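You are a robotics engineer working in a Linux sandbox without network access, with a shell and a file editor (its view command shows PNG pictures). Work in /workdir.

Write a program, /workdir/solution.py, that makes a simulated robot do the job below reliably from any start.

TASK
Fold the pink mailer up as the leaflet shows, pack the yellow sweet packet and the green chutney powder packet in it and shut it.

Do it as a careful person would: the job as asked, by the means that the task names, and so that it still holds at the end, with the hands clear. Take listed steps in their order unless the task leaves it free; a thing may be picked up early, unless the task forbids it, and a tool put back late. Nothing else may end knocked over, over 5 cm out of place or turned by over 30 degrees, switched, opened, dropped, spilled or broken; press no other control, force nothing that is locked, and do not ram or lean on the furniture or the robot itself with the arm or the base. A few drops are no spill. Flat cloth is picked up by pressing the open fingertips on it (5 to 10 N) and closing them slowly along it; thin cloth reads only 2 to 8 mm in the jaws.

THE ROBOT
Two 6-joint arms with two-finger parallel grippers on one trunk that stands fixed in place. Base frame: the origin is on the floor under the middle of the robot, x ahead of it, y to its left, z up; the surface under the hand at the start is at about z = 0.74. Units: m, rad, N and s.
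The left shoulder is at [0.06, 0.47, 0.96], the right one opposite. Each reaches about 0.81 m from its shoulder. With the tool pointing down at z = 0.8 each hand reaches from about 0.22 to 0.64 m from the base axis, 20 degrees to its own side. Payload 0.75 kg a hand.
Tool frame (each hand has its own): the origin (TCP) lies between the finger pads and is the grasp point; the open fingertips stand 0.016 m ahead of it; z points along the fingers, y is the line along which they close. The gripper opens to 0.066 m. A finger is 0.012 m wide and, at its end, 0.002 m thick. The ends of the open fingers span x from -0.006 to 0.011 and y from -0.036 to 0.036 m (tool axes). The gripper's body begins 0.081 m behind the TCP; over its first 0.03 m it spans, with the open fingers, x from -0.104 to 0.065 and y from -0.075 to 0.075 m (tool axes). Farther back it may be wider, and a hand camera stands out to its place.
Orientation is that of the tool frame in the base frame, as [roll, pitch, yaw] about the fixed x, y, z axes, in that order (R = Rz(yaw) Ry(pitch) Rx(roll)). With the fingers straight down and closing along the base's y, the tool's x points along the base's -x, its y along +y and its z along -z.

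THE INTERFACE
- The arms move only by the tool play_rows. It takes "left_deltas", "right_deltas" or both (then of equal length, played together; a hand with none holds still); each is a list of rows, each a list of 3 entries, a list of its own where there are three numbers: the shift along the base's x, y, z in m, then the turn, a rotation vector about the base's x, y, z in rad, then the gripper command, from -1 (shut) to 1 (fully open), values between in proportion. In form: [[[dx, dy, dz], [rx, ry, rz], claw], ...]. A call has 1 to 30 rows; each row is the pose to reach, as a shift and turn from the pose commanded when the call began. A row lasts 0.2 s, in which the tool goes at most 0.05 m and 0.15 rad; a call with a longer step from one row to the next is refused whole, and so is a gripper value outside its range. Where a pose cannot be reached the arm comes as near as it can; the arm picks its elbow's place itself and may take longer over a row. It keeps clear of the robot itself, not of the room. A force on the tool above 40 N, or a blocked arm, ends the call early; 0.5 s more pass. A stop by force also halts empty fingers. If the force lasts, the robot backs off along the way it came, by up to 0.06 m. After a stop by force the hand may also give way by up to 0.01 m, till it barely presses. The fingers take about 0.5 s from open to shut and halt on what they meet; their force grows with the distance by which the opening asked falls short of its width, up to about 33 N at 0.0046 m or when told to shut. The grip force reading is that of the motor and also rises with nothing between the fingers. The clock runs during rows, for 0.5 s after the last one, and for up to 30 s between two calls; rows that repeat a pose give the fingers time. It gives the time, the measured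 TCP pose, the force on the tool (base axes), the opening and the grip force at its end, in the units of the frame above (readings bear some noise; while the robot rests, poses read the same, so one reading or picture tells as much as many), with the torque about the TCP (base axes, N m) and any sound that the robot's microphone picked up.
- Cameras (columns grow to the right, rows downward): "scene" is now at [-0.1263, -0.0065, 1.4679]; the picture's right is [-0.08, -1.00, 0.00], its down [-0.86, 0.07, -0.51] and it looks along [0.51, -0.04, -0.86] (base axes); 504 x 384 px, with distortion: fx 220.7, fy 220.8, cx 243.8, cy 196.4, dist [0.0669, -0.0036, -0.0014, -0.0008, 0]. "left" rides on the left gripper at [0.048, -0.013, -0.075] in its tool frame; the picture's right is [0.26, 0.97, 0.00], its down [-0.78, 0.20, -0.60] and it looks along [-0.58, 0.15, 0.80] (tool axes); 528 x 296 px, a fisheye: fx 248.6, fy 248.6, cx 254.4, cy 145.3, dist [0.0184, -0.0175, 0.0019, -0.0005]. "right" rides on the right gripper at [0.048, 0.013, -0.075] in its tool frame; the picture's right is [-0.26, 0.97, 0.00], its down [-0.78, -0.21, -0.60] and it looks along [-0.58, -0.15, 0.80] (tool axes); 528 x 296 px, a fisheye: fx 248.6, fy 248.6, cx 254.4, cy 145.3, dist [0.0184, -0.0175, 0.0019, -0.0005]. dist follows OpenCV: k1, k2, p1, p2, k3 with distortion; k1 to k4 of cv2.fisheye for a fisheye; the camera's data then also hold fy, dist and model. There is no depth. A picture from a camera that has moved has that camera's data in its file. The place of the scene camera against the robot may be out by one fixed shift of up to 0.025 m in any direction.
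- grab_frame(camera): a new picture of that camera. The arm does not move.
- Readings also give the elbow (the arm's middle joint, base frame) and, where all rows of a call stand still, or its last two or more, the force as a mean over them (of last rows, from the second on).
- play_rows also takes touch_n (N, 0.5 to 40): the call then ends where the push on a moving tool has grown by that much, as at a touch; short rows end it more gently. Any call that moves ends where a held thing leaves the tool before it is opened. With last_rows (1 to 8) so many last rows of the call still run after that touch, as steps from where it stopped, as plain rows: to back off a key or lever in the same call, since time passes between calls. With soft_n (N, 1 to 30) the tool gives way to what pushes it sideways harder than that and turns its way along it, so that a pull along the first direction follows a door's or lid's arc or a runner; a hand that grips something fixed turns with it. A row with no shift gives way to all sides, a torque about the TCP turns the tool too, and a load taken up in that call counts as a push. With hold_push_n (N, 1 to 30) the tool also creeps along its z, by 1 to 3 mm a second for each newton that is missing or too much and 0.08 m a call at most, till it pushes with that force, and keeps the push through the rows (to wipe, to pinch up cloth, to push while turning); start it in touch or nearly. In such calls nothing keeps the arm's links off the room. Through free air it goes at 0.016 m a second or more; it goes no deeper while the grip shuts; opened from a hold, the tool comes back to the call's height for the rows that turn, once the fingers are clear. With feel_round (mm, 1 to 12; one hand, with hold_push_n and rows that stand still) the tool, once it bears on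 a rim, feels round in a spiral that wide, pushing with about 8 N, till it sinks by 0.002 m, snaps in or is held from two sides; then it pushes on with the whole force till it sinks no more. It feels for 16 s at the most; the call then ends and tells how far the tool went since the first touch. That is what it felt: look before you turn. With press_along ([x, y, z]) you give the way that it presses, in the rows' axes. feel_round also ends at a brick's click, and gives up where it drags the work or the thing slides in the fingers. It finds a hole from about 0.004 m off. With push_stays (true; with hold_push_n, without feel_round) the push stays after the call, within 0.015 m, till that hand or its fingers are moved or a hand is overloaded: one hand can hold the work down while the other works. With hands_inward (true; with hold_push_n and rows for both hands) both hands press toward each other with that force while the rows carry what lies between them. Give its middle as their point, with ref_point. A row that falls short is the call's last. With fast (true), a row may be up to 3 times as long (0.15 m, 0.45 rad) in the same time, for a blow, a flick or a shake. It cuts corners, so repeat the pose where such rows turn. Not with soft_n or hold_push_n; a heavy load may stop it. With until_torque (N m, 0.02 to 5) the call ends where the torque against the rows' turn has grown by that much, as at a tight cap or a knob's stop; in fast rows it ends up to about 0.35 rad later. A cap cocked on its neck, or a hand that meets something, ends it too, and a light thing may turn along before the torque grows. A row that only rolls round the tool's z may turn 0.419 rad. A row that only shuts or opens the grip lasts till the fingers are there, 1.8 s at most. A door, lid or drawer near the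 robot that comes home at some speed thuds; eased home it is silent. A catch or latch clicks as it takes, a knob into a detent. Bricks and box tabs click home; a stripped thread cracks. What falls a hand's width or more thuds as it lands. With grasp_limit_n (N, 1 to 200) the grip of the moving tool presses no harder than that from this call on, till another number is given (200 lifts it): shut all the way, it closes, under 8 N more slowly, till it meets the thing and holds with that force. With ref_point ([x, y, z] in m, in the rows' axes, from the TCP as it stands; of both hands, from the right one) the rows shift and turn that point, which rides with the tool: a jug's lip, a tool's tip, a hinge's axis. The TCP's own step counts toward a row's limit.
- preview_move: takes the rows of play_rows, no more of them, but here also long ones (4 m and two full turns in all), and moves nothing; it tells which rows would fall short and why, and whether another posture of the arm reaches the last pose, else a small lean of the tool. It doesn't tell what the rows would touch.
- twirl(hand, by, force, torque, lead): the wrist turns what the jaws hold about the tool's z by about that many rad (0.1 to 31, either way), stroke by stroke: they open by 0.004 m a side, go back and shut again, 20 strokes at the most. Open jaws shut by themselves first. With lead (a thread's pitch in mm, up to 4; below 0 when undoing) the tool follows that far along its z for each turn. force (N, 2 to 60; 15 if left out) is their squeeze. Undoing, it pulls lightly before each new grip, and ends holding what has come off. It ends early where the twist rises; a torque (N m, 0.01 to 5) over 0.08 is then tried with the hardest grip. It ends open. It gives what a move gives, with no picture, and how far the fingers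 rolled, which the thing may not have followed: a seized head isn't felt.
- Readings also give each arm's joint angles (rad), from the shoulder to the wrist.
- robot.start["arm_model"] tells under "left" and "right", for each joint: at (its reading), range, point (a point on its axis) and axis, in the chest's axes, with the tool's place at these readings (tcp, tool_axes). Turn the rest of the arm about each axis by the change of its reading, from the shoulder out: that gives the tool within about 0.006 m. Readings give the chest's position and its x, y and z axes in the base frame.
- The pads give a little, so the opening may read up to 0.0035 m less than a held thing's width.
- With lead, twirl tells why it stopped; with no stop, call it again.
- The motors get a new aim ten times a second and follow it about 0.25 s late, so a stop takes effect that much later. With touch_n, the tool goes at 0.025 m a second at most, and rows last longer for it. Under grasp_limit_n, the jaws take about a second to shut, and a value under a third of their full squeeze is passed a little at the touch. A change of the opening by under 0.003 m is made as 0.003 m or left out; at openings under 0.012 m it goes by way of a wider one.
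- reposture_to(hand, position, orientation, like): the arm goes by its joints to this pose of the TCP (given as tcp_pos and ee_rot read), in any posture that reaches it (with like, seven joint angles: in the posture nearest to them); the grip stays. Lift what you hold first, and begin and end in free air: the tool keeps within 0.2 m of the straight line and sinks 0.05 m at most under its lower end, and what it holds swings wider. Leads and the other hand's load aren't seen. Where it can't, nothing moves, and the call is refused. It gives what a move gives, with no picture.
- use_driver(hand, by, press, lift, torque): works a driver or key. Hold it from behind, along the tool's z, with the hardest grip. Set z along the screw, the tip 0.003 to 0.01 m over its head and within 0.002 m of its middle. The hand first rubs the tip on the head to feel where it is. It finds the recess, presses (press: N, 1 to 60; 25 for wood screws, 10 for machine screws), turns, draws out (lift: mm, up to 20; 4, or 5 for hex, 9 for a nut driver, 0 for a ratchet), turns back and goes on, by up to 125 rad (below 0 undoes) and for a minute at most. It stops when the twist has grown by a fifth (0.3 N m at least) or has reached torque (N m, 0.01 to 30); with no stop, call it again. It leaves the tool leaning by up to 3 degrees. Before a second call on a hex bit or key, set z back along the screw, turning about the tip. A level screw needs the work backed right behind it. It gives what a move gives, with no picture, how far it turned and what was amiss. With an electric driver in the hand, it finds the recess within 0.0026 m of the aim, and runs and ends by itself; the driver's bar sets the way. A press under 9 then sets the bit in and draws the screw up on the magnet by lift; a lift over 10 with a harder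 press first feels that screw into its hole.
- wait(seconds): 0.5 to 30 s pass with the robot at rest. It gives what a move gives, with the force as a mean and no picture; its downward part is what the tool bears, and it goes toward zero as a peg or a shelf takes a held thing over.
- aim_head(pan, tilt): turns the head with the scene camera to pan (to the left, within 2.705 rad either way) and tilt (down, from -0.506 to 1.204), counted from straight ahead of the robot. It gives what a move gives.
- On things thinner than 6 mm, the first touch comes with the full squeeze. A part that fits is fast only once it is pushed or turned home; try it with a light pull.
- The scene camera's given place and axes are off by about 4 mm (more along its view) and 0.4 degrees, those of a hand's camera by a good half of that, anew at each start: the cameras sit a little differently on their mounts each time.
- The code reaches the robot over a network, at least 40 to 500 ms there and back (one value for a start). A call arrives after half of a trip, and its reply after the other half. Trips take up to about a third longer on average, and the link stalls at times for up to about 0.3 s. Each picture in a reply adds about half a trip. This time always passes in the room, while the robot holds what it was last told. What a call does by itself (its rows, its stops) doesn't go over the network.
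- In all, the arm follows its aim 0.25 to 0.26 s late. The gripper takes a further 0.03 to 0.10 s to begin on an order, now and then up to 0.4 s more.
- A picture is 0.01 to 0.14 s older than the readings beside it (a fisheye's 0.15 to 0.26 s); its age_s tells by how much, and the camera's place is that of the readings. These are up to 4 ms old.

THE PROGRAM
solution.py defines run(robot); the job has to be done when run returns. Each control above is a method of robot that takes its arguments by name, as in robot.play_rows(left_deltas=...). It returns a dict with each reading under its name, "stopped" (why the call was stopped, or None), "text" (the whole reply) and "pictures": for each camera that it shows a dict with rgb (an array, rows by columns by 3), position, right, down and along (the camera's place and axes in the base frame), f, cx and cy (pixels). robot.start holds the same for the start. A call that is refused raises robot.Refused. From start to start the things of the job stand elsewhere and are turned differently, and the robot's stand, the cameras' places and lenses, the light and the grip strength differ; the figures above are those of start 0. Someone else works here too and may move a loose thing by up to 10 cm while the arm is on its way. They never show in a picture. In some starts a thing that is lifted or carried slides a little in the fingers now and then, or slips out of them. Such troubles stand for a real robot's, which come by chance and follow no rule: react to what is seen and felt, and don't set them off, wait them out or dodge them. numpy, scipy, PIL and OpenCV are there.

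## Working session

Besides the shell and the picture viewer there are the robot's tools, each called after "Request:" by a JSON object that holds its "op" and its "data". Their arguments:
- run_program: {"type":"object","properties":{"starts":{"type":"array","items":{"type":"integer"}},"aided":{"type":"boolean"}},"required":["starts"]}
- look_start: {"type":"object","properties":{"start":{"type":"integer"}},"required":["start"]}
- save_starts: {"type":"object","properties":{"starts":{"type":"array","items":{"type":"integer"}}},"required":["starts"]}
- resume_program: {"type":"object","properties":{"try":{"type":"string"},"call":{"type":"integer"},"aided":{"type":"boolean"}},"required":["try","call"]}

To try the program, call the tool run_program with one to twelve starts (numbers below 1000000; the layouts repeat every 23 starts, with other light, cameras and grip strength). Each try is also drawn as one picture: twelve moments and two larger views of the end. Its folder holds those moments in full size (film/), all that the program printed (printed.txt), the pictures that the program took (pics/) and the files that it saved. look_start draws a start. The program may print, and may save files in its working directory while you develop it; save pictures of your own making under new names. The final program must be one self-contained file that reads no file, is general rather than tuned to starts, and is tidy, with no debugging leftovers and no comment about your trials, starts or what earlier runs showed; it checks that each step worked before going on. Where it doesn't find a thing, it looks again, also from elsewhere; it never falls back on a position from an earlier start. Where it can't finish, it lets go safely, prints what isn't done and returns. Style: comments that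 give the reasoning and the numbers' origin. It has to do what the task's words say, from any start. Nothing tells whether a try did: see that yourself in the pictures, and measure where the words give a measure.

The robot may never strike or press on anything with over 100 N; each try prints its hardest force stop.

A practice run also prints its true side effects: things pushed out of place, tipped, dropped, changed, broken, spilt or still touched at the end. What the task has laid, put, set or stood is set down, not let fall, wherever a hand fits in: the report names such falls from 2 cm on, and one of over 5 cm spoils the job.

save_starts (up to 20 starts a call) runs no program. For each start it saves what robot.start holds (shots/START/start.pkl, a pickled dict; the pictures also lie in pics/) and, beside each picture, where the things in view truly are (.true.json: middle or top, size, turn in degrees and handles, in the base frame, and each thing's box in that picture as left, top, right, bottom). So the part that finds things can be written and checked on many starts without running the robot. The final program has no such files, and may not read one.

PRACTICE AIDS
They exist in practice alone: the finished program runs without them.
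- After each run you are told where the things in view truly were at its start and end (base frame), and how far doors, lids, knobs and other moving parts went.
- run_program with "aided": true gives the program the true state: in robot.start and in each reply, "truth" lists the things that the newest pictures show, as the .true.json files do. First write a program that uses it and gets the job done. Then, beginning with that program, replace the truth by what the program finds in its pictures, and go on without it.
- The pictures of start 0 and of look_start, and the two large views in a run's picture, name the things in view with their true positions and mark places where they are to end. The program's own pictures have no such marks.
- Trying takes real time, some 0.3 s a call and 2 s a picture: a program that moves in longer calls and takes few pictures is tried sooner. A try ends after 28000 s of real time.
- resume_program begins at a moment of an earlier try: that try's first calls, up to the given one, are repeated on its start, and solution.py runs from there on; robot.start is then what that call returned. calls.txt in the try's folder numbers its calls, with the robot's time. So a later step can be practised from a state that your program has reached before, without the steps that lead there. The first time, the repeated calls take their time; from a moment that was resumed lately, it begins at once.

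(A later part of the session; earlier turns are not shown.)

```bash
cd /workdir && cat src/c_net.py src/d_see.py src/e_eyes.py
```

```text
# ------------------------------------------------------------------------------------ the mailer

# The blank, measured in rectified pictures of it. Creases lie in the middle of the card's thickness.
CARD = 2.6
WALL_U, LID_U, FLAP_U = 56.5, 119.7, 229  # creases of the front and back walls, the lid, the flap
EAR_V, WING_V = 87.4, 79.5
SIDE_V, TOP_V, INNER_V, EDGE_V = 90.8, 153.8, 160.6, 220.3  # a side's three creases and its free edge

Panel = namedtuple("Panel", "parent outward crease corners")


def make_net():
    """Each panel with its parent, the way from its crease to its free edge, and that crease's distance."""
    net = {
        "bottom": Panel(None, None, 0, rectangle(-WALL_U, WALL_U, -SIDE_V, SIDE_V)),
        "front wall": Panel("bottom", -U, WALL_U, rectangle(-118.5, -WALL_U, -EAR_V, EAR_V)),
        "back wall": Panel("bottom", U, WALL_U, rectangle(WALL_U, LID_U, -EAR_V, EAR_V)),
        "lid": Panel("back wall", U, LID_U, rectangle(LID_U, FLAP_U, -WING_V, WING_V)),
        "flap": Panel("lid", U, FLAP_U, [(FLAP_U, -75), (267, -74.5), (279, -69), (285.5, -57),
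                                         (285.5, 57), (279, 69), (267, 74.5), (FLAP_U, 75)]),
    }
    ear = np.array([(59.5, EAR_V), (117.5, EAR_V), (117, 112), (102, 137.5), (61, 137.5)])
    wing = [(121.5, WING_V), (127, 98), (137, 112), (150, 123.5), (167, 131), (185, 133.5), (203, 132.5),
            (222, WING_V)]
    for s in SIDES:
        for name, parent, crease, corners in (
                ("front ear", "front wall", EAR_V, ear * [-1, 1]),
                ("back ear", "back wall", EAR_V, ear),
                ("outer wall", "bottom", SIDE_V, rectangle(-58, 58, SIDE_V, TOP_V)),
                ("wall top", sided(s, "outer wall"), TOP_V, rectangle(-56, 56, TOP_V, INNER_V)),
                ("inner wall", sided(s, "wall top"), INNER_V, rectangle(-53, 53, INNER_V, EDGE_V)),
                ("wing", "lid", WING_V, wing)):
            net[sided(s, name)] = Panel(parent, s * V, crease, np.multiply(corners, [1, s]))
    return net


def sided(s, name):
    return f"{HAND[s]} {name}"


NET = make_net()
CREASES = list(NET)[1:]
RIMS = {name: rim(part.corners, 7) + CARD / 2 * UP for name, part in NET.items()}


def bend(name, angle):
    """What folding a panel up by an angle does to its points."""
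    part = NET[name]
    crease = part.crease * part.outward + CARD / 2 * UP
    R = turn(np.array([part.outward[1], -part.outward[0], 0]), angle)
    return Pose(R, crease - R @ crease)


def panel(name, *angles):
    """The map from the flat blank to a folded panel, for the angles of the creases from the bottom out to it."""
    return panel(NET[name].parent, *angles[:-1]) @ bend(name, angles[-1]) if angles else Pose()


def card_faces(place, angles):
    """All panels as (rim, half the thickness as a vector), in the world frame."""
    poses = {"bottom": on_table(place)}
    for name in CREASES:
        poses[name] = poses[NET[name].parent] @ bend(name, angles.get(name, 0))
    return [(pose(RIMS[name]), CARD / 2 * pose.R[:, 2]) for name, pose in poses.items()]


# Length, width and height of the packets, by their colours.
PACKETS = {"yellow": (95, 52, 22), "green": (85, 48, 18)}


def packet_faces(place, size):
    """A packet as a stack of rims, in the same form as `card_faces` gives."""
    outline = on_table(place)(rim(rectangle(-size[0] / 2, size[0] / 2, -size[1] / 2, size[1] / 2), 4))
    return [(outline + height * UP, ZERO) for height in np.linspace(0, size[2], 3)]


# ------------------------------------------------------------------------------------ seeing

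def reported_pose(picture):
    axes = np.column_stack([picture["right"], picture["down"], picture["along"]])
    return Pose(Rotation.from_matrix(axes).as_matrix(), from_base(picture["position"]))


def sample(image, pixels, order=0):
    return map_coordinates(image, [pixels[..., 1], pixels[..., 0]], order=order)


def grow(mask, pixels):
    """A mask widened, or for a negative number narrowed, by so many pixels."""
    disc = cv2.getStructuringElement(cv2.MORPH_ELLIPSE, (2 * abs(pixels) + 1,) * 2)
    return (cv2.dilate if pixels > 0 else cv2.erode)(mask.astype(np.uint8), disc).astype(bool)


class View:
    """A picture sorted into colours, with its camera's pose and how far (mm, rad) that may be off."""

    def __init__(self, picture, pose, slack):
        self.picture, self.pose, self.slack = picture, pose, np.repeat(slack, 3)
        rgb = cv2.GaussianBlur(picture["rgb"].astype(np.float32) + 4, (0, 0), 0.8)
        red, green, blue = np.moveaxis(rgb / np.percentile(rgb, 90), 2, 0)
        # Log ratios hardly change with the light. Magenta: card 0.35, greys 0, wood -0.18.
        reddish, bluish = np.log(red / green), np.log(blue / green)
        magenta = reddish + bluish
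        self.masks = {
            "pink": (magenta > 0.16) & (reddish > 0.1) & (red > 0.3),
            "yellow": (bluish < -0.75) & (reddish > 0) & (red > 0.3),
            "green": (reddish < -0.25) & (bluish < 0) & (green > 0.2),
            "wood": (magenta < 0.03) & (reddish > 0) & (-0.65 < bluish) & (bluish < -0.18) & (red > 0.45),
        }
        self.lit = green > 0.55  # the robot is black: an edge against it is no outline of the thing
        # Mixtures of the channels that vanish on wood, so that blur does not move their edges.
        self.signals = {"pink": red + blue - 1.9 * green, "yellow": green - 1.35 * blue, "green": 1.18 * green - red}
        self.found = {}

    def project(self, points):
        x, y, z = np.moveaxis(self.pose.inverse()(points), -1, 0)
        k = self.picture["dist"]
        if self.picture["model"] == "fisheye":
            radius = np.hypot(x, y) + 1e-9
            theta = np.minimum(np.arctan2(radius, z), 1.6)
            a, b = np.array([x, y]) * theta * np.polyval([*k[3::-1], 1], theta**2) / radius
        else:
            x, y = np.clip([x / z, y / z], -2, 2)
            r2 = x * x + y * y
            scale = np.polyval([k[4], k[1], k[0], 1], r2)
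            a = x * scale + 2 * k[2] * x * y + k[3] * (r2 + 2 * x * x)
            b = y * scale + 2 * k[3] * x * y + k[2] * (r2 + 2 * y * y)
        lens = self.picture
        return np.stack([lens["cx"] + lens["f"] * a, lens["cy"] + lens["fy"] * b], axis=-1)

    def edges(self, colour):
        """Where a colour borders on a lit background: sub-pixel points and outward normals."""
        if colour not in self.found:
            slopes = [cv2.Sobel(self.signals[colour], cv2.CV_32F, *way) for way in ((1, 0), (0, 1))]
            steep = np.hypot(*slopes)
            rows, columns = np.nonzero(cv2.Canny(*[(1000 * g).astype(np.int16) for g in slopes], 200, 350, None, True))
            points = np.column_stack([columns, rows]).astype(float)
            normals = -np.column_stack([g[rows, columns] for g in slopes]) / steep[rows, columns, None]
            before, at, after = (sample(steep, points + d * normals, 1) for d in (-1, 0, 1))
            peak = (before - after) / np.minimum(2 * (before - 2 * at + after), -1e-6)
            points += np.clip(peak, -1, 1)[:, None] * normals
            background = (self.lit | self.masks["wood"]) & ~self.masks[colour]
            good = sample(self.masks[colour], points - 2 * normals) & sample(background, points + 3 * normals)
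            self.found[colour] = points[good], normals[good]
        return self.found[colour]

    def draw(self, faces):
        """The area that faces cover, and their rims in pixels (of the side that the camera sees)."""
        area = np.zeros(self.lit.shape, np.uint8)
        rims = [self.project(points + np.sign((self.pose.p - points[0]) @ half) * half) for points, half in faces]
        for pixels in rims:
            cv2.fillPoly(area, [np.round(8 * pixels).astype(np.int32)], 1, shift=3)
        return area.astype(bool), rims

    def match(self, colour, faces, reach):
        """Pair the faces' silhouette with edges up to `reach` mm away: indices, normals and gaps in pixels."""
        area, rims = self.draw(faces)
        pixels = np.vstack(rims)
        along = np.vstack([np.roll(r, -1, axis=0) - np.roll(r, 1, axis=0) for r in rims])
        normals = along[:, ::-1] * [1, -1] / (norm(along)[:, None] + 1e-9)
        area = grow(grow(area, 2), -2)
        outward = sample(area, pixels - 2 * normals).astype(int) - sample(area, pixels + 2 * normals)
        shown = (pixels > 3).all(axis=1) & (pixels < np.array(area.shape[::-1]) - 4).all(axis=1)
        points, edge_normals = self.edges(colour)
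        index = np.flatnonzero((outward != 0) & shown & (len(points) > 0))
        if not len(index):
            return index, np.zeros((0, 2)), np.zeros(0), np.zeros(0)
        pixels, normals = pixels[index], (normals * outward[:, None])[index]
        scale = self.picture["f"] / norm(np.vstack([p for p, _ in faces])[index] - self.pose.p)
        limit = reach * scale + 1.5
        weight = 1.5 * np.median(limit)  # of a difference in direction against one in place
        _, near = cKDTree(np.c_[points, weight * edge_normals]).query(np.c_[pixels, weight * normals])
        good = (norm(points[near] - pixels) < limit) & ((edge_normals[near] * normals).sum(axis=1) > 0.8)
        gaps = ((points[near] - pixels) * normals).sum(axis=1)
        # An edge is good to 0.4 px and the model to 1 mm; far ones count less, as likely mismatches.
        trust = 1 / np.hypot(0.4, scale) / np.hypot(1, 3 * gaps / limit)**2
        return index[good], normals[good], gaps[good], trust[good]

    def misfit(self, colour, faces):
        """Pixels that speak against the faces being there, and pixels that speak for it."""
        area, _ = self.draw(faces)
        seen = self.masks[colour]
        _, patches = cv2.connectedComponents(seen.astype(np.uint8))
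        joined = seen & np.isin(patches, np.unique(patches[grow(area, -2)]))
        against = (grow(area, -1) & self.masks["wood"]) | (joined & self.lit & ~grow(area, 1))
        return against.sum(), (area & seen).sum()


def fit(views, colour, model, guess, spread, reaches):
    """Fit the outline of `model(x)` to the views by iterated closest edges, letting the cameras give a little.

    Returns x, and the covariance of x followed by six terms a view (shift and turn of its camera).
    The views' poses are corrected in place.
    """
    n = len(guess)
    spread = np.concatenate([spread, *[view.slack for view in views]])
    change = np.zeros(len(spread))
    poses = [view.pose for view in views]
    for reach in reaches:
        x = guess + change[:n]
        faces = model(x)
        points = np.vstack([p for p, _ in faces])
        motion = np.zeros((len(points), 3, n))
        for i in range(n):
            motion[:, :, i] = (np.vstack([p for p, _ in model(x + 0.1 * np.eye(n)[i])]) - points) / 0.1
        system, wanted = [np.diag(1 / spread)], [-change / spread]
        for k, view in enumerate(views):
            index, normals, gaps, trust = view.match(colour, faces, reach)
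            at = points[index]
            slope = np.column_stack([((view.project(at + d) - view.project(at)) * normals).sum(axis=1)
                                     for d in np.eye(3)])
            block = np.zeros((len(index), len(spread)))
            block[:, :n] = np.einsum("pi,pij->pj", slope, motion[index])
            block[:, n + 6 * k:n + 6 * k + 6] = -np.c_[slope, np.cross(at - view.pose.p, slope)]
            trust = trust / max(1, reach / 4)  # while the pairs are rough, the guess counts for more
            system.append(block * trust[:, None])
            wanted.append(gaps * trust)
        system = np.vstack(system)
        covariance = np.linalg.inv(system.T @ system)
        change += covariance @ (system.T @ np.concatenate(wanted))
        for view, pose, own in zip(views, poses, change[n:].reshape(-1, 6)):
            view.pose = Pose(from_rotvec(own[3:]) @ pose.R, pose.p + own[:3])
    return guess + change[:n], covariance


Sighting = namedtuple("Sighting", "s joints reported from_blank weights place")


class Eyes:
    """The three cameras (side 0 is the head's), calibrated together with the arms on the flat blank."""

    HEAD_SPREAD = np.repeat([15, 0.007], 3)

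    def __init__(self, hands):
        self.robot, self.arms = hands.robot, hands.arms
        self.head_error = np.zeros(6)
        self.sightings, self.places = [], []

    def unknowns(self):
        return {0: self.head_error, 1: self.arms[1].errors, -1: self.arms[-1].errors}

    def camera(self, s, joints, reported, errors):
        return self.arms[s].camera(joints, reported, errors) if s else reported @ nudge(errors)

    def view(self, s=0):
        name = HAND.get(s, "scene")
        picture = self.robot.grab_frame(camera=name)["pictures"][name]
        pose = self.camera(s, s and self.arms[s].read, reported_pose(picture), self.unknowns()[s])
        # Calibrated, a hand's camera is good to about 1 mm and 0.25 degrees; the head does not move.
        return View(picture, pose, (1, 0.004) if s else (1, 0.0005))

    def sight_blank(self, s, place):
        """Find a camera's pose from the outline of the flat blank, and keep it for the calibration."""
        view = self.view(s)
        view.slack = np.repeat([20, 0.06 if s else 0.007], 3)
        faces = card_faces(place, {})
        reaches = (45, 35, 25, 18, 12, 8, 5, 3, 3, 2)
        _, covariance = fit([view], "pink", lambda _: faces, np.zeros(0), [], reaches)
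        against, agreeing = view.misfit("pink", faces)
        if against >= 0.04 * agreeing:
            return False
        # Neighbouring edge points err together, and the joints have some play.
        covariance = 4 * covariance + np.diag(np.repeat([0.5, 0.002], 3)**2)
        self.sightings.append(Sighting(
            s, s and self.arms[s].read, reported_pose(view.picture), on_table(place).inverse() @ view.pose,
            np.linalg.cholesky(np.linalg.inv(covariance)).T, len(self.places)))
        return True

    def calibrate(self, place):
        """Solve for both arms, the head and each place of the blank at once; returns the latest place."""
        self.places.append(place)
        spread = np.r_[self.HEAD_SPREAD, Arm.SPREAD, Arm.SPREAD]

        def unpack(x):
            head, left, right, places = np.split(x, np.cumsum([6, len(Arm.SPREAD), len(Arm.SPREAD)]))
            return {0: head, 1: left, -1: right}, places.reshape(-1, 3)

        def misses(x):
            errors, places = unpack(x)
            out = [x[:len(spread)] / spread]
            for seen in self.sightings:
                model = self.camera(seen.s, seen.joints, seen.reported, errors[seen.s])
                true = on_table(places[seen.place]) @ seen.from_blank
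                miss = seen.weights @ np.r_[model.p - true.p, to_rotvec(model.R @ true.R.T)]
                out.append(miss / (1 + miss @ miss / 25)**0.25)  # one bad picture must not spoil the rest
            return np.concatenate(out)

        start = np.concatenate([*self.unknowns().values(), *self.places])
        scale = np.r_[spread, np.tile([10, 10, 2], len(self.places))]
        errors, places = unpack(least_squares(misses, start, x_scale=scale, ftol=1e-4).x)
        self.head_error, self.arms[1].errors, self.arms[-1].errors = errors.values()
        self.places = list(places)
        return self.places[-1]
```

```bash
cd /workdir && cat dev/st.py dev/s1.py dev/s2.py dev/s3.py dev/s4.py
```

```text
K={1:'l',-1:'r'}
def one(b,s,path,**k): return b.go(**{HAND[s]:path},**k)
def both(b,f,**k): return b.go(**{HAND[s]:f(s) for s in (1,-1)},**k)
def lean(s,tilt,back=0,roll=0):
    """tool leaning toward its own side by tilt and toward the lid by back; roll 0: D405 to the lid, 90: to the other hand, 180: to the robot"""
    return rot(V,back)@rot(U,-s*tilt)@rot(UP,-s*roll)@frame([0,0,-1],[0,1,0])
def fly(b,**t): return b.go(**t,joint=True,v=0.04,w=0.13,hold=0)
def fly1(b,s,t): return fly(b,**{HAND[s]:t})
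def press(b,s,at,R,f=20):
    one(b,s,[tip([*at,14],R)],hold=0); one(b,s,[tip([*at,2],R),dict(f=[0,0,-f])],v=0.005)
def unpress(b,s,up=30):
    p,R=b.aim(HAND[s]); one(b,s,[dict(f=[0,0,0]),dict(p=p+[0,0,up/1000])],hold=0)
def finger_at(b,s,finger):
    p,R=b.at(HAND[s]); return 1000*p+R@[0,finger*b.r[HAND[s]+'_grip_width']*500,16]
def scoop(b,s,hinge,out,L,tool,finger,name,angles,N=4.5,P=20):
    """tool(angle) gives the orientation"""
    hinge=np.array(hinge,float); out=np.array(out,float); edge=hinge+L*out; h=HAND[s]; R=tool(0); side=np.cross(UP,out)
    def st():
        if DRY: return ''
        p=finger_at(b,s,finger)-hinge; c,y=b.truepose(); d=b.M[1].T@(np.r_[c,0.74]-b.M[0])*1000
        return f"(r{np.hypot(p@out,p[2]):.1f},a{np.degrees(np.arctan2(p[2],p@out)):.1f},s{p@side:.1f}) d{d[0]:.0f},{d[1]:.0f} w{b.T[name]['now']:.1f} |"
    one(b,s,[tip(edge+5*out+14*UP,R,66,finger)],hold=0)
    for w in (-3,-6):
        one(b,s,[tip(edge+5*out+w*UP,R,66,finger)],v=0.004); at=finger_at(b,s,finger) if not DRY else edge+5*out
        if at[2]>w+1 or DRY: break
    o=st(); g=66-2*((at-edge)@out+1.5)/abs(R[:,1]@out)
    b.go(**{h:tip(edge-1.5*out+(at[2]-1.5)*UP,R,g,finger,f=-N*out,n=4),HAND[-s]:dict(f=N*out-P*UP)},hold=2); o+=st()
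    for T in angles:
        b.go(**{h:[tip(polar(hinge,out,L-1.5,t),tool(t),g,finger,f=polar([0,0,0],out,-N,t)+polar([0,0,0],out,2,t+90),n=2,A={ab(name):t}) for t in T],
            HAND[-s]:[dict(f=N*cs(t)[0]*out-P*UP) for t in T]},v=0.004); o+=st()
    print(name,o); b.show('scooped',[h]); b.pic(h)
    b.go(**{h:tip(polar(hinge,out,L+3,T[-1]-8),tool(T[-1]),g,finger,f=0*out,n=3,A={ab(name):T[-1]/2}),HAND[-s]:dict(f=-P*UP)},hold=1); b.ang()
    return g
def ab(n): return ''.join(w[0] for w in n.split())
WORD={1:'left ',-1:'right '}
def polar(hinge,out,r,a):
    c,n=cs(a); return np.array(hinge,float)+r*(c*np.array(out,float)+n*UP)
def fork(s,theta,r,v,pitch=0,lead=0,tool=None,g=66,gap=0,**kw):
    """lower fingertip behind the back wall/lid (at theta), r from its hinge"""
    c,n=cs(pitch); R=rot(U,s*lead)@frame([-n,-s*c,0],[0,0,-s])
    p=fold((56.5,0),(1,0),theta); return tip(p[0]@[56.5+r,s*v,-gap]+p[1],fold((56.5,0),(1,0),theta if tool is None else tool)[0]@R,g,s,A={'bw':theta},**kw)
def lift_lid(b,s):
    h=HAND[s]; k=K[s]; out=s*V; F=(0,s*0.033,0.016)
    RH=lean(-s,25,-10,170)
    fly(b,**{HAND[-s]:tip([170,-s*45,70],RH),h:tip([180,s*140,70],lean(s,15),66,s)})
    press(b,-s,[170,-s*45],RH)
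    scoop(b,s,[180,s*79.5,0],out,53.3,lambda t:lean(s,15),s,WORD[s]+'lid wing',((5,12),(20,),(27,),(34,)))
    RH=lean(-s,15,0,160)
    b.go(**{h:[tip([178,s*145,25],lean(s,35),66,s),tip([178,s*145,8],lean(s,61),66,s)],HAND[-s]:[dict(f=[0,0,0],p=b.aim(HAND[-s])[0]+[0,0,0.025]),tip([-15,-s*20,30],RH)]},hold=0)
    press(b,-s,[-15,-s*20],RH); b.show('held'); b.ang()
    one(b,s,[fork(s,0,121,140,0,29,gap=-1.2),fork(s,0,121,112,0,29,gap=-1.2)],v=0.008); b.show('under',[h],F); b.ang(); b.pic(h)
    one(b,s,[fork(s,8,121,105,0,24),fork(s,16,119,92,0,17),fork(s,24,114,75,5,12)],v=0.008); b.show('24',[h],F); b.pic(h); b.ang()
    one(b,s,[fork(s,36,104,62,12,10),fork(s,55,92,62,18,10)],v=0.012); b.show('55',[h],F); b.ang()
    one(b,s,[fork(s,72,88,66,22,10),fork(s,88,88,66,22,10)],v=0.012); b.show('88',[h],F); b.ang(); b.pic(h)
    b.wait(4)
    one(b,s,[fork(s,70,88,66,22,10),fork(s,52,88,66,20,10),fork(s,36,100,68,18,10),fork(s,36,125,165,18,10)],v=0.02); b.A['bw']=45; b.A[k+'lw']=12; b.show('rest',[h],F); b.ang()
    unpress(b,-s,50)
def home(s,roll=90): return tip([-40,s*210,130],lean(s,15,0,roll))
def drag(b,x,y,yaw=0):
    R={s:lean(s,15,0,70) for s in (1,-1)}
    fly(b,**{HAND[s]:tip([0,s*125,60],R[s]) for s in (1,-1)})
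    both(b,lambda s:tip([0,s*125,14],R[s]),hold=0)
    both(b,lambda s:[tip([0,s*125,2],R[s]),dict(f=[0,0,-4])],v=0.005); b.show('drag')
    b.M=np.array([x,y,0.74]),Rz(yaw)
    both(b,lambda s:tip([0,s*125,2],R[s]),v=0.01); b.show('dragged'); b.ang()
    for s in (1,-1): a=b.arm[HAND[s]]; a.goal=a.q.copy()
    both(b,lambda s:[dict(f=[0,0,0]),dict(p=b.aim(HAND[s])[0]+[0,0,0.04])])
def start_front(b,s):
    h=HAND[s]; k=K[s]; RH=lean(-s,37,3,-150); F=(0,s*0.033,0.016)
    fly(b,**{HAND[-s]:tip([-42,-s*12,60],RH),h:tip([-82,s*143,70],lean(s,15),66,s)})
    press(b,-s,[-42,-s*12],RH)
    scoop(b,s,[-82,s*87.4,0],s*V,50.1,lambda t:lean(s,15),s,WORD[s]+'front ear',((5,12),(20,),(28,)),N=4)
    def under(t,v,lead,r=44,**k): return tip(polar([-56.5,s*v,1.3],-U,r,t),rot(V,t*0.85)@lean(s,90-lead),66,s,A={'fw':t},**k)
    one(b,s,[tip([-100,s*148,25],lean(s,35),66,s),tip([-100,s*148,8],lean(s,61),66,s),under(0,144,29)],hold=0)
    one(b,s,[under(0,95,29)],v=0.008); b.show('under',[h],F); b.ang()
    one(b,s,[under(8,92,27,f=3*UP),under(20,91,23,f=3.5*UP+U)],v=0.006); b.show('20',[h],F); b.ang()
    one(b,s,[under(32,91,20,f=3.2*UP+1.8*U)],v=0.006); b.show('32',[h],F); b.ang(); b.pic(h); b.wait(4)
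    one(b,s,[under(20,91,23,f=0*UP),under(10,94,27),under(6,150,28)|dict(A={'fw':15,k+'fe':12})],v=0.015,hold=0); b.ang()
    b.go(**{h:[tip([-96,s*160,70],lean(s,30),66,s)],HAND[-s]:[dict(f=[0,0,0],p=b.aim(HAND[-s])[0]+[0,0,0.025]),tip([25,-s*18,28],RH)]},hold=0)
def front_wall(b,s,top=153):
    h=HAND[s]; RH=lean(-s,37,3,-150); v=s*38; H=np.array([-56.5,v,1.3]); finger=s; tool=lean(s,0,-8,-90)
    press(b,-s,[25,-s*18],RH)
    fly1(b,s,tip([-126,v,50],tool,50,finger)); b.mailer()
    def at(t,side,g,r=62,deep=0,**k): return tip(polar(H,-U,r,t)+polar([0,0,0],-U,1.3,t-90)-deep*UP,lean(s,side,-8,-90),g,finger,A={'fw':t},**k)
    one(b,s,[tip([-124,v,3],tool,50,finger)],hold=0); b.show('again',[h],(0,finger*0.025,0.016)); b.ang()
    one(b,s,[at(14,0,50,63,12,f=2*U),at(30,0,50,62,12,f=2*U+2*UP)],v=0.005);  b.show('28',[h],(0,finger*0.025,0.016)); b.ang()
    one(b,s,[at(45,5,46,61,12,f=2.5*U+1.5*UP),at(60,12,40,60,12),at(75,20,34,60,11,f=3*U)],v=0.008); b.show('75',[h],(0,finger*0.017,0.016)); b.ang()
    push=lambda t,f:polar([0,0,0],-U,f,t+90); F=(0,finger*0.011,0.016)
    one(b,s,[at(90,22,28,52),at(105,22,24,52),at(120,22,22,52,f=push(120,3.8))],v=0.008); b.show('120',[h],F); b.ang()
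    one(b,s,[at(t,22,22,52,f=push(t,t/32)) for t in (130,140)],v=0.005); b.show('140',[h],F); b.ang()
    one(b,s,[at(top,22,22,52,f=push(top,5))],v=0.005); b.show('top',[h],F); b.ang(); b.settle(h); b.show('settled',[h],F); b.pic(h); b.ang()
    b.wait(11); b.ang()
    one(b,s,[at(135,22,22,52,f=push(135,2)),at(110,22,28,52,f=0*U),at(90,22,34,53),at(78,22,46,56)|dict(A={'fw':91}),at(78,22,46,56,-40)|dict(A={})],v=0.012); b.show('front done'); b.ang()
    unpress(b,-s,75)
def stylus(s,swing,tilt,roll): return rot(UP,-s*swing)@lean(s,tilt,0,roll)
BK=[27,62,75,22,38,65]
def on_back(s,t,r=54,v=72,f=0,off=0,BK=BK):
    T=fold((56.5,0),(1,0),t); k=np.clip((t-70)/83,0,1); R=stylus(s,*(np.array(BK[:3])*(1-k)+k*np.array(BK[3:]))); n=T[0][:,2]
    return tip(T[0]@[56.5+r,s*v,-off-6*abs(n@R[:,0])-2*abs(n@R[:,1])]+T[1],R,0,f=f*n,A={'bw':t})
def back_wall(b,s,top=153):
    h=HAND[s]; F=(0,s*0.027,0.016); RH=lean(-s,50,0,70)
    fly(b,**{HAND[-s]:tip([0,-s*160,90],RH),h:tip([-30,s*190,110],lean(s,30,0,0),66)})
    fly(b,**{HAND[-s]:tip([0,-s*142,40],RH),h:fork(s,28,110,175,18,10,g=54)|dict(A={})})
    press(b,-s,[0,-s*142],RH); b.mailer()
    one(b,s,[fork(s,28,88,66,18,10,g=54)|dict(A={}),fork(s,45,76,68,20,8,g=54),fork(s,65,60,70,24,4,g=54),fork(s,90,56,72,25,0,g=54)],v=0.012); b.show('90',[h],F); b.ang()
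    one(b,s,[fork(s,t,56,72,25,0,95,g=54,f=polar([0,0,0],U,2.5,t+90)) for t in (105,120,130)],v=0.008); b.show('130',[h],F); b.ang(); b.wait(3)
    one(b,s,[fork(s,t,56,72,25,0,min(t,95),g=54,f=[0,0,0]) for t in (110,90,75,62)]+[fork(s,62,90,165,25,0,g=54)|dict(A={'bw':72})],v=0.015,hold=0); b.ang()
    one(b,s,[on_back(s,66,70,150,off=10)|dict(A={}),on_back(s,66,off=6)|dict(A={})],hold=0)
    one(b,s,[on_back(s,t,f=(t-60)/20) for t in (75,90,105,120,130,140)],v=0.008); b.show('140',[h]); b.ang()
    one(b,s,[on_back(s,top,f=5)],v=0.005); b.show('top',[h]); b.ang(); b.settle(h); b.show('settled',[h]); b.pic(h); b.ang(); b.wait(11); b.ang()
    one(b,s,[on_back(s,t,f=max(0,t-110)/15) for t in (135,120,105,90,80)]+[on_back(s,80,70,160,off=8)|dict(A={'bw':91})],v=0.015); b.show('back wall done'); b.ang()
    unpress(b,-s,50)
def on_ear(s,e,wall,a,R,r=40,high=20,off=0,force=0):
    T=fold((0,s*87.4),(0,s),a,fold((e*56.5,0),(e,0),wall)); n=-T[0][:,2]
    p=T[0]@[e*(56.5+high),s*(87.4+r),0]+T[1]+n*(off+6*abs(n@R[:,0])+2*abs(n@R[:,1]))
    return tip(p,R,0,f=-force*n,A={K[s]+('fe' if e<0 else 'be'):a})
def on_front(s,t,r=55,v=70,f=0,off=0):
    T=fold((-56.5,0),(-1,0),t); R=lean(s,12,-14,0); n=T[0][:,2]
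    return tip(T[0]@[-56.5-r,s*v,-off-6*abs(n@R[:,0])-2*abs(n@R[:,1])]+T[1],R,0,f=f*n,A={'fw':t})
def ears(b,s,last=False):
    h=HAND[s]; RH=lean(-s,18,-4,160)
    def tool(e,a): return stylus(s,-max(a,0)/6,54,8) if e>0 else stylus(s,-7,57,88)
    fly(b,**{HAND[-s]:[tip([-50,-s*170,100],lean(-s,25,-8,150)),tip([-20,-s*25,95],RH)],h:[tip([-40,s*170,100],lean(s,25,0,90)),tip([-90,s*175,90],tool(-1,0))]})
    press(b,-s,[-14,-s*20],RH); b.pic('scene'); b.mailer()
    for e in (-1,1):
        if e>0 and not last:
            R=stylus(s,-18,54,8); one(b,s,[tip([25,s*125,50],R),tip([38,s*76,40],R)],hold=0); one(b,s,[tip([59,s*76,40],R,f=1.5*U,A={'bw':77})],v=0.006); b.show('opened',[h]); b.ang()
            one(b,s,[tip([35,s*76,42],R,f=0*U),tip([20,s*130,55],R),tip([0,s*170,60],tool(1,0))],hold=0); b.ang()
        wall=b.T['front wall' if e<0 else 'back wall']['now'] if not DRY else 88
        at=lambda a,**k:on_ear(s,e,wall if a<100 else min(wall,86),a,tool(e,a),high=20,r=k.pop('r',38),**k)
        one(b,s,[at(0,r=85,off=20)|dict(A={}),at(-22,r=75,off=12)|dict(A={}),at(-28,off=12)|dict(A={})],hold=0)
        one(b,s,[at(a,force=0.5+a/120) for a in (-15,10,30,50,70,90)],v=0.012); b.show('90',[h]); b.ang()
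        one(b,s,[at(a,force=1.8) for a in (105,120,135,148)],v=0.008); b.show('148',[h]); b.pic(h); b.ang(); b.wait(11); b.ang()
        one(b,s,[at(a) for a in (120,100,80,70)]+[at(70,off=40)|dict(A={K[s]+('fe' if e<0 else 'be'):88})],v=0.015,hold=0); b.show('ear',[h]); b.ang()
        one(b,s,[tip([0,s*170,60],tool(1,0))],hold=0)
    if last:
        for on,e in ((on_back,1),(on_front,-1)):
            one(b,s,[on(s,72,v=150,off=10)|dict(A={}),on(s,72,off=4)|dict(A={})],hold=0)
            one(b,s,[on(s,82,f=0.5),on(s,90.5,f=1.2)],v=0.005,hold=2); b.show('square',[h]); b.ang()
            one(b,s,[on(s,80,off=3)|dict(A={}),on(s,80,v=150,off=10)|dict(A={}),tip([0,s*170,60],lean(s,48,0,60))],hold=0); b.ang()
    unpress(b,-s,90)
def on_side(s,a,b,r):
    """point on the underside of the inner wall, r from its hinge, and the direction that folds it"""
    T=fold((0,s*160.6),(0,s),b/2,fold((0,s*153.8),(0,s),b/2,fold((0,s*90.8),(0,s),a)))
    return T[0]@[0,s*(160.6+r),0]+T[1],T[0][:,2],{K[s]+'ow':a,K[s]+'wt':b/2,K[s]+'iw':b/2}
def raise_side(b,s):
    h=HAND[s]; k=K[s]; RH=lean(-s,12,0,160); out=s*V; F=(0,s*0.033,0.016)
    fly(b,**{HAND[-s]:[tip([-30,-s*130,150],lean(-s,20,0,140)),tip([-10,-s*22,130],RH)],h:[tip([-20,s*190,150],lean(s,20,0,60),66,s),tip([0,s*226,60],lean(s,15),66,s)]})
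    press(b,-s,[-5,-s*22],RH)
    scoop(b,s,[0,s*157,0],out,63.3,lambda t:lean(s,15),s,WORD[s]+'inner wall',((5,12),(20,30),(40,50),(60,)),N=3.5)
    def at(a,bend,r=32,f=0):
        p,n,A=on_side(s,a,bend,r); return tip(p,lean(s,61),66,s,A=A,f=f*n)
    one(b,s,[tip([0,s*232,35],lean(s,35),66,s),tip([0,s*230,12],lean(s,61),66,s),tip([0,s*222,5],lean(s,61),66,s)],hold=0)
    one(b,s,[at(0,10)],v=0.008); b.show('under',[h],F); b.ang()
    one(b,s,[at(a,15+a/8,f=0.8) for a in (8,20,32,45)],v=0.012); b.show('45',[h],F); b.ang()
    one(b,s,[at(a,15+a/8,f=1.2) for a in (60,75,85,95)],v=0.012); b.show('93',[h],F); b.pic(h); b.ang(); b.wait(10); b.ang()
    one(b,s,[at(80,20),at(60,15),at(42,12),at(36,12,90)|dict(A=on_side(s,55,15,0)[2])],v=0.02,hold=0); b.show('side up',[h],F); b.ang()
    unpress(b,-s,120)
def on_inner(s,a,top,inner,r):
    T=fold((0,s*160.6),(0,s),inner,fold((0,s*153.8),(0,s),top,fold((0,s*90.8),(0,s),a)))
    return T[0]@[0,s*(160.6+r),0]+T[1],T[0][:,2],{K[s]+'ow':a,K[s]+'wt':top,K[s]+'iw':inner}
def roll_sides(b):
    def tool(s,tilt): return rot(U,-s*tilt)@lean(s,0,-25*np.clip((33-tilt)/21,0,1))
    def at(s,a,top,inner,r,tilt,f=0,off=0):
        p,n,A=on_inner(s,a,top,inner,r); p=p-off*n+4*U
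        g=66 if top+inner<100 else min(66,(93-s*p[1])/cs(tilt)[0])
        return tip(p,tool(s,tilt),g,-s,A=A,f=f*n)
    fly(b,**{HAND[s]:[tip([-30,s*150,170],lean(s,20,-10,80),66),at(s,48,5,10,100,45,off=45)|dict(A={})] for s in (1,-1)})
    both(b,lambda s:[at(s,48,5,10,25,50,off=14)|dict(A={})],hold=0)
    for T in (((52,8,15,20,50,0),(70,10,20,14,50,0.5),(85,10,22,9,50,1),(91,15,25,7,50,2)),((91,35,28,7,48,5),(91,55,30,8,46,5)),((91,75,30,10,44,4.5),(91,95,30,13,42,4)),
              ((91,93,32,28,34,3),(90,92,42,40,22,2.5)),((90,90,55,50,12,2),(90,88,68,55,6,2))):
        both(b,lambda s:[at(s,*t) for t in T],v=0.006); b.show(str(T[-1][1:3])); b.ang()
        if T[-1][1]==95: b.pic('left'); b.wait(8)
    T=lambda s,w,g,v=87.4,**k:tip([4,s*v,w],tool(s,3),g,**k)
    both(b,lambda s:T(s,9,26,80,f=0*U,n=2),hold=0)
    both(b,lambda s:T(s,9,0,n=3,A=on_inner(s,90,90,90,0)[2]),hold=4); b.show('shut'); b.pic('left'); b.ang(); b.wait(3)
    both(b,lambda s:[T(s,9,26,n=2)],hold=2); b.show('open'); b.pic('left'); b.ang()
    both(b,lambda s:[T(s,80,26),T(s,80,0,84.5,n=2),T(s,71,0,84.5)],v=0.012,hold=0); b.ang()
    for s in (1,-1):
        one(b,s,[T(s,66,0,84.5,f=-16*UP,n=4)],hold=4); b.show('home',[HAND[s]]); b.ang()
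    both(b,lambda s:[T(s,66,0,84.5,f=0*UP),T(s,85,0),tip([-30,s*130,130],lean(s,15,-15,30),0)],hold=0); b.show('rolled'); b.pic('scene'); b.ang()
```

```bash
cd /workdir && cat dev/s5.py dev/s6.py; cat dev/r.py
```

```text
def grasp_tool(b,s,p,yaw,back=0):
    """tool over p (mm) closing across a packet whose long axis has this yaw (deg, mailer frame)"""
    a=b.arm[HAND[s]]; Rs=[rot(UP,yaw+k)@lean(s,0,back,180) for k in (0,180)]
    return min(Rs,key=lambda R:abs(a.joints(*b.world(np.array(p)/1000,R))[5]))
def pick(b,s,name,back=0,over=75):
    h=HAND[s]; t=b.T[name]; p=b.M[1].T@(np.array(t['centre'])-b.M[0])*1000; p[2]=4.5; yaw=t['yaw']-np.degrees(np.arctan2(b.M[1][1,0],b.M[1][0,0]))
    R=grasp_tool(b,s,p,yaw,back)
    fly1(b,s,tip(p+70*UP,R,66)); one(b,s,[tip(p+28*UP,R,66)]); b.pic(h); one(b,s,[tip(p,R,66)],v=0.012)
    one(b,s,[tip(p,R,0)],hold=6,grasp_limit_n=5); b.show('grip',[h])
    one(b,s,[tip(p+over*UP,R,0)],v=0.015); b.pic(h); b.show('up',[h])
def pack(b,s,name,length,width):
    h=HAND[s]; fly1(b,s,tip([-20,s*240,110],lean(s,5,-10,120),66)); pick(b,s,name,-13,70); R=lean(s,0,-17,180); v=s*29; u=55.2-length/2
    fly1(b,s,[tip([70,s*245,90],R,0),tip([-25,s*220,100],R,0),tip([-5,v,95],R,0)]); b.pic(h)
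    one(b,s,[tip([0,v,75],R,0),tip([0,v,12],R,0),tip([u+1,v,10],R,0),tip([u+1,v,6.5],R,0)],v=0.012); b.show('down',[h]); b.pic(h); b.ang()
    b.arm[h].grip=b.r[h+'_grip_width']
    one(b,s,[tip([u+1,v,6.5],R,width+4,n=2)],hold=3); one(b,s,[tip([u-3,v,40],R,width+4),tip([-5,v,90],R,width+4),tip([-20,s*170,130],lean(s,15,-10,120))],v=0.015,grasp_limit_n=200); b.pic('scene'); b.ang()
    print(b.M[1].T@(np.array(b.T[name]['centre'])-b.M[0])*1000,b.T[name]['yaw'])
def lid_at(a): return fold((119.7,0),(1,0),a,fold((56.5,0),(1,0),90))
def on(T,p): return T[0]@np.array(p,float)+T[1]
def flap_at(a,f): return fold((229,0),(1,0),f,lid_at(a))
def wing_at(s,a,w): return fold((0,s*79.5),(0,s),w,lid_at(a))
def bend_flap(b,top=103):
    def at(s,f,g,v=59,**k):
        T=flap_at(0,f); return tip(on(T,[229+35,s*v,1.3]),rot(V,-f)@lean(s,90,0,-90),g,A={'tf':f},**k)
    fly(b,**{HAND[s]:[tip([20,s*170,170],lean(s,50,0,-20),40),at(s,0,40,150)] for s in (1,-1)})
    both(b,lambda s:at(s,0,40),v=0.015); b.pic('left'); both(b,lambda s:at(s,0,0,n=2),hold=3); b.show('pinched'); b.ang()
    both(b,lambda s:[at(s,f,0,f_=0) if 0 else at(s,f,0)|dict(f=-3*UP) for f in (0,15,30,45,60)],v=0.008); b.show('60'); b.ang()
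    both(b,lambda s:[at(s,f,0) for f in (75,90,top)],v=0.008); b.show('top'); b.pic('left'); b.ang(); b.wait(8)
    both(b,lambda s:[at(s,f,0) for f in (90,75)]+[at(s,62,0)|dict(f=0*UP),at(s,62,24,n=2),at(s,62,24,150)],v=0.015); b.show('flap'); b.ang()
WP={1:(28,73,42),-1:(29,45,33)}
def on_wing(s,w,g,a=0,off=0,**k):
    tilt,L,r=WP[s]; R=rot(V,-a)@rot(UP,s*w)@lean(s,tilt,0,90)
    return tip(on(wing_at(s,a,w),[119.7+L,s*(79.5+r),1.3])-off*R[:,2],R,g,A={} if off else {K[s]+'lw':w,'l':a},**k)
def bend_wings(b,top=93,x=0.387,low=40):
    at=on_wing
    fly(b,**{HAND[s]:[tip([20,s*200,170],lean(s,50,0,0),40),at(s,3,40,0,65)] for s in (1,-1)})
    both(b,lambda s:at(s,3,40),v=0.015); both(b,lambda s:at(s,3,0,n=2),hold=3); b.show('pinched'); b.ang()
    b.M=np.array([x,b.M[0][1],0.74]),np.eye(3)
    both(b,lambda s:[at(s,w,0) for w in (15,30,45,60,72,82)],v=0.008); b.show('82'); b.ang()
    both(b,lambda s:[at(s,top,0)],v=0.008); b.show('top'); b.pic('scene'); b.ang()
    both(b,lambda s:[at(s,top,0,a) for a in (8,16,24)],v=0.008); b.show('24'); b.pic('left'); b.ang()
    both(b,lambda s:[at(s,top,0,a) for a in (33,low)],v=0.008); b.show('low'); b.pic('left'); b.ang()
def touch(T,p,R,off=0,**k):
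    n=T[0][:,2]; return tip(on(T,[*p,-off-6*abs(n@R[:,0])-2*abs(n@R[:,1])]),R,0,**k)
def tuck(b,s=-1):
    h=HAND[s]; o=HAND[-s]; RB=lean(s,16,-24,90); RA=lean(-s,48,15,90)
    def flap(a,f,push=0,r=38,off=0): T=flap_at(a,f); return touch(T,[229+r,0],RB,off,f=push*T[0][:,2],A={'l':a,'tf':f})
    def lid(a,push=0,against=0,off=0):
        heel=np.array([59.5,0,55]); d=polar([0,0,0],U,1,90+a); c=on(lid_at(a),[119.7,0,-4.5])-heel; q=c+d*(np.sqrt(66**2-c@c+(c@d)**2)-c@d)
        R=rot(V,np.degrees(np.arctan2(q[2],-q[0])))@lean(-s,58,0,90)
        return tip(heel-off*R[:,2],R,66,-s,f=-against*U-push*cs(a)[1]*UP,A={'l':a})
    b.go(**{h:[on_wing(s,89,0,40),on_wing(s,89,12,40,n=3)],o:[on_wing(-s,89,0,40),on_wing(-s,89,0,41,f=-1.5*UP)]},hold=2); b.ang()
    one(b,s,[on_wing(s,88,12,40,60),on_wing(s,60,12,25,85)],v=0.015,hold=0)
    fly1(b,s,[tip([-30,s*150,180],lean(s,25,-15,60),0),flap(39,56,off=30)]); b.pic(h); b.ang()
    one(b,s,[flap(39,56,off=8),flap(39,60,1)],v=0.01); b.show('on flap'); b.ang()
    one(b,-s,[on_wing(-s,89,10,41,f=0*UP,n=3)],hold=2)
    one(b,-s,[on_wing(-s,88,10,41,40),on_wing(-s,55,12,30,70)],v=0.015,hold=0); b.pic(h); b.ang(); b.mailer()
    fly1(b,-s,[tip([-20,-s*150,160],lean(-s,25,-10,20),0),tip([30,-s*130,140],RA,66),lid(39,off=40)])
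    one(b,-s,[lid(39,off=1)],v=0.008); b.show('on lid'); b.ang()
    def move(tag,*P):
        F=[flap(*p) for p in P]; b.go(**{h:F,o:[lid(p[0],2.6,f['f'][0]) for p,f in zip(P,F)]},v=0.005); b.show(tag); b.pic(h); b.ang()
    move('85',(41,60,1),(45,70,1.5),(50,85,2.3))
    move('112',(52,100,2.8),(53,113,3.2)); b.settle(h,o); b.show('settled'); b.ang()
    move('62',(58,113,3.1),(63,113,3.1))
    move('68',(68,109,2.5))
    b.go(**{h:[flap(69,97,0,36,4),tip([-85,s*30,100],RB,0)],o:[lid(70,3,0),lid(74,3.5,0)]},v=0.008); b.show('74'); b.pic(h); b.ang()
    one(b,-s,[lid(80,4.5)|dict(A={'l':80,'tf':92}),lid(86,5),lid(91,7)],v=0.005); b.show('shut'); b.pic(h); b.ang(); b.wait(12); b.ang()
    b.go(**{o:[lid(90),lid(90,off=50),tip([20,-s*170,140],RA,66)],h:[dict(),dict(),tip([-40,s*170,140],lean(s,35,5,30),0)]}); b.pic('scene'); b.ang(); b.wait(5); b.ang()
def run(robot):
    b=restore(robot,'049_start3',271); tuck(b)
```

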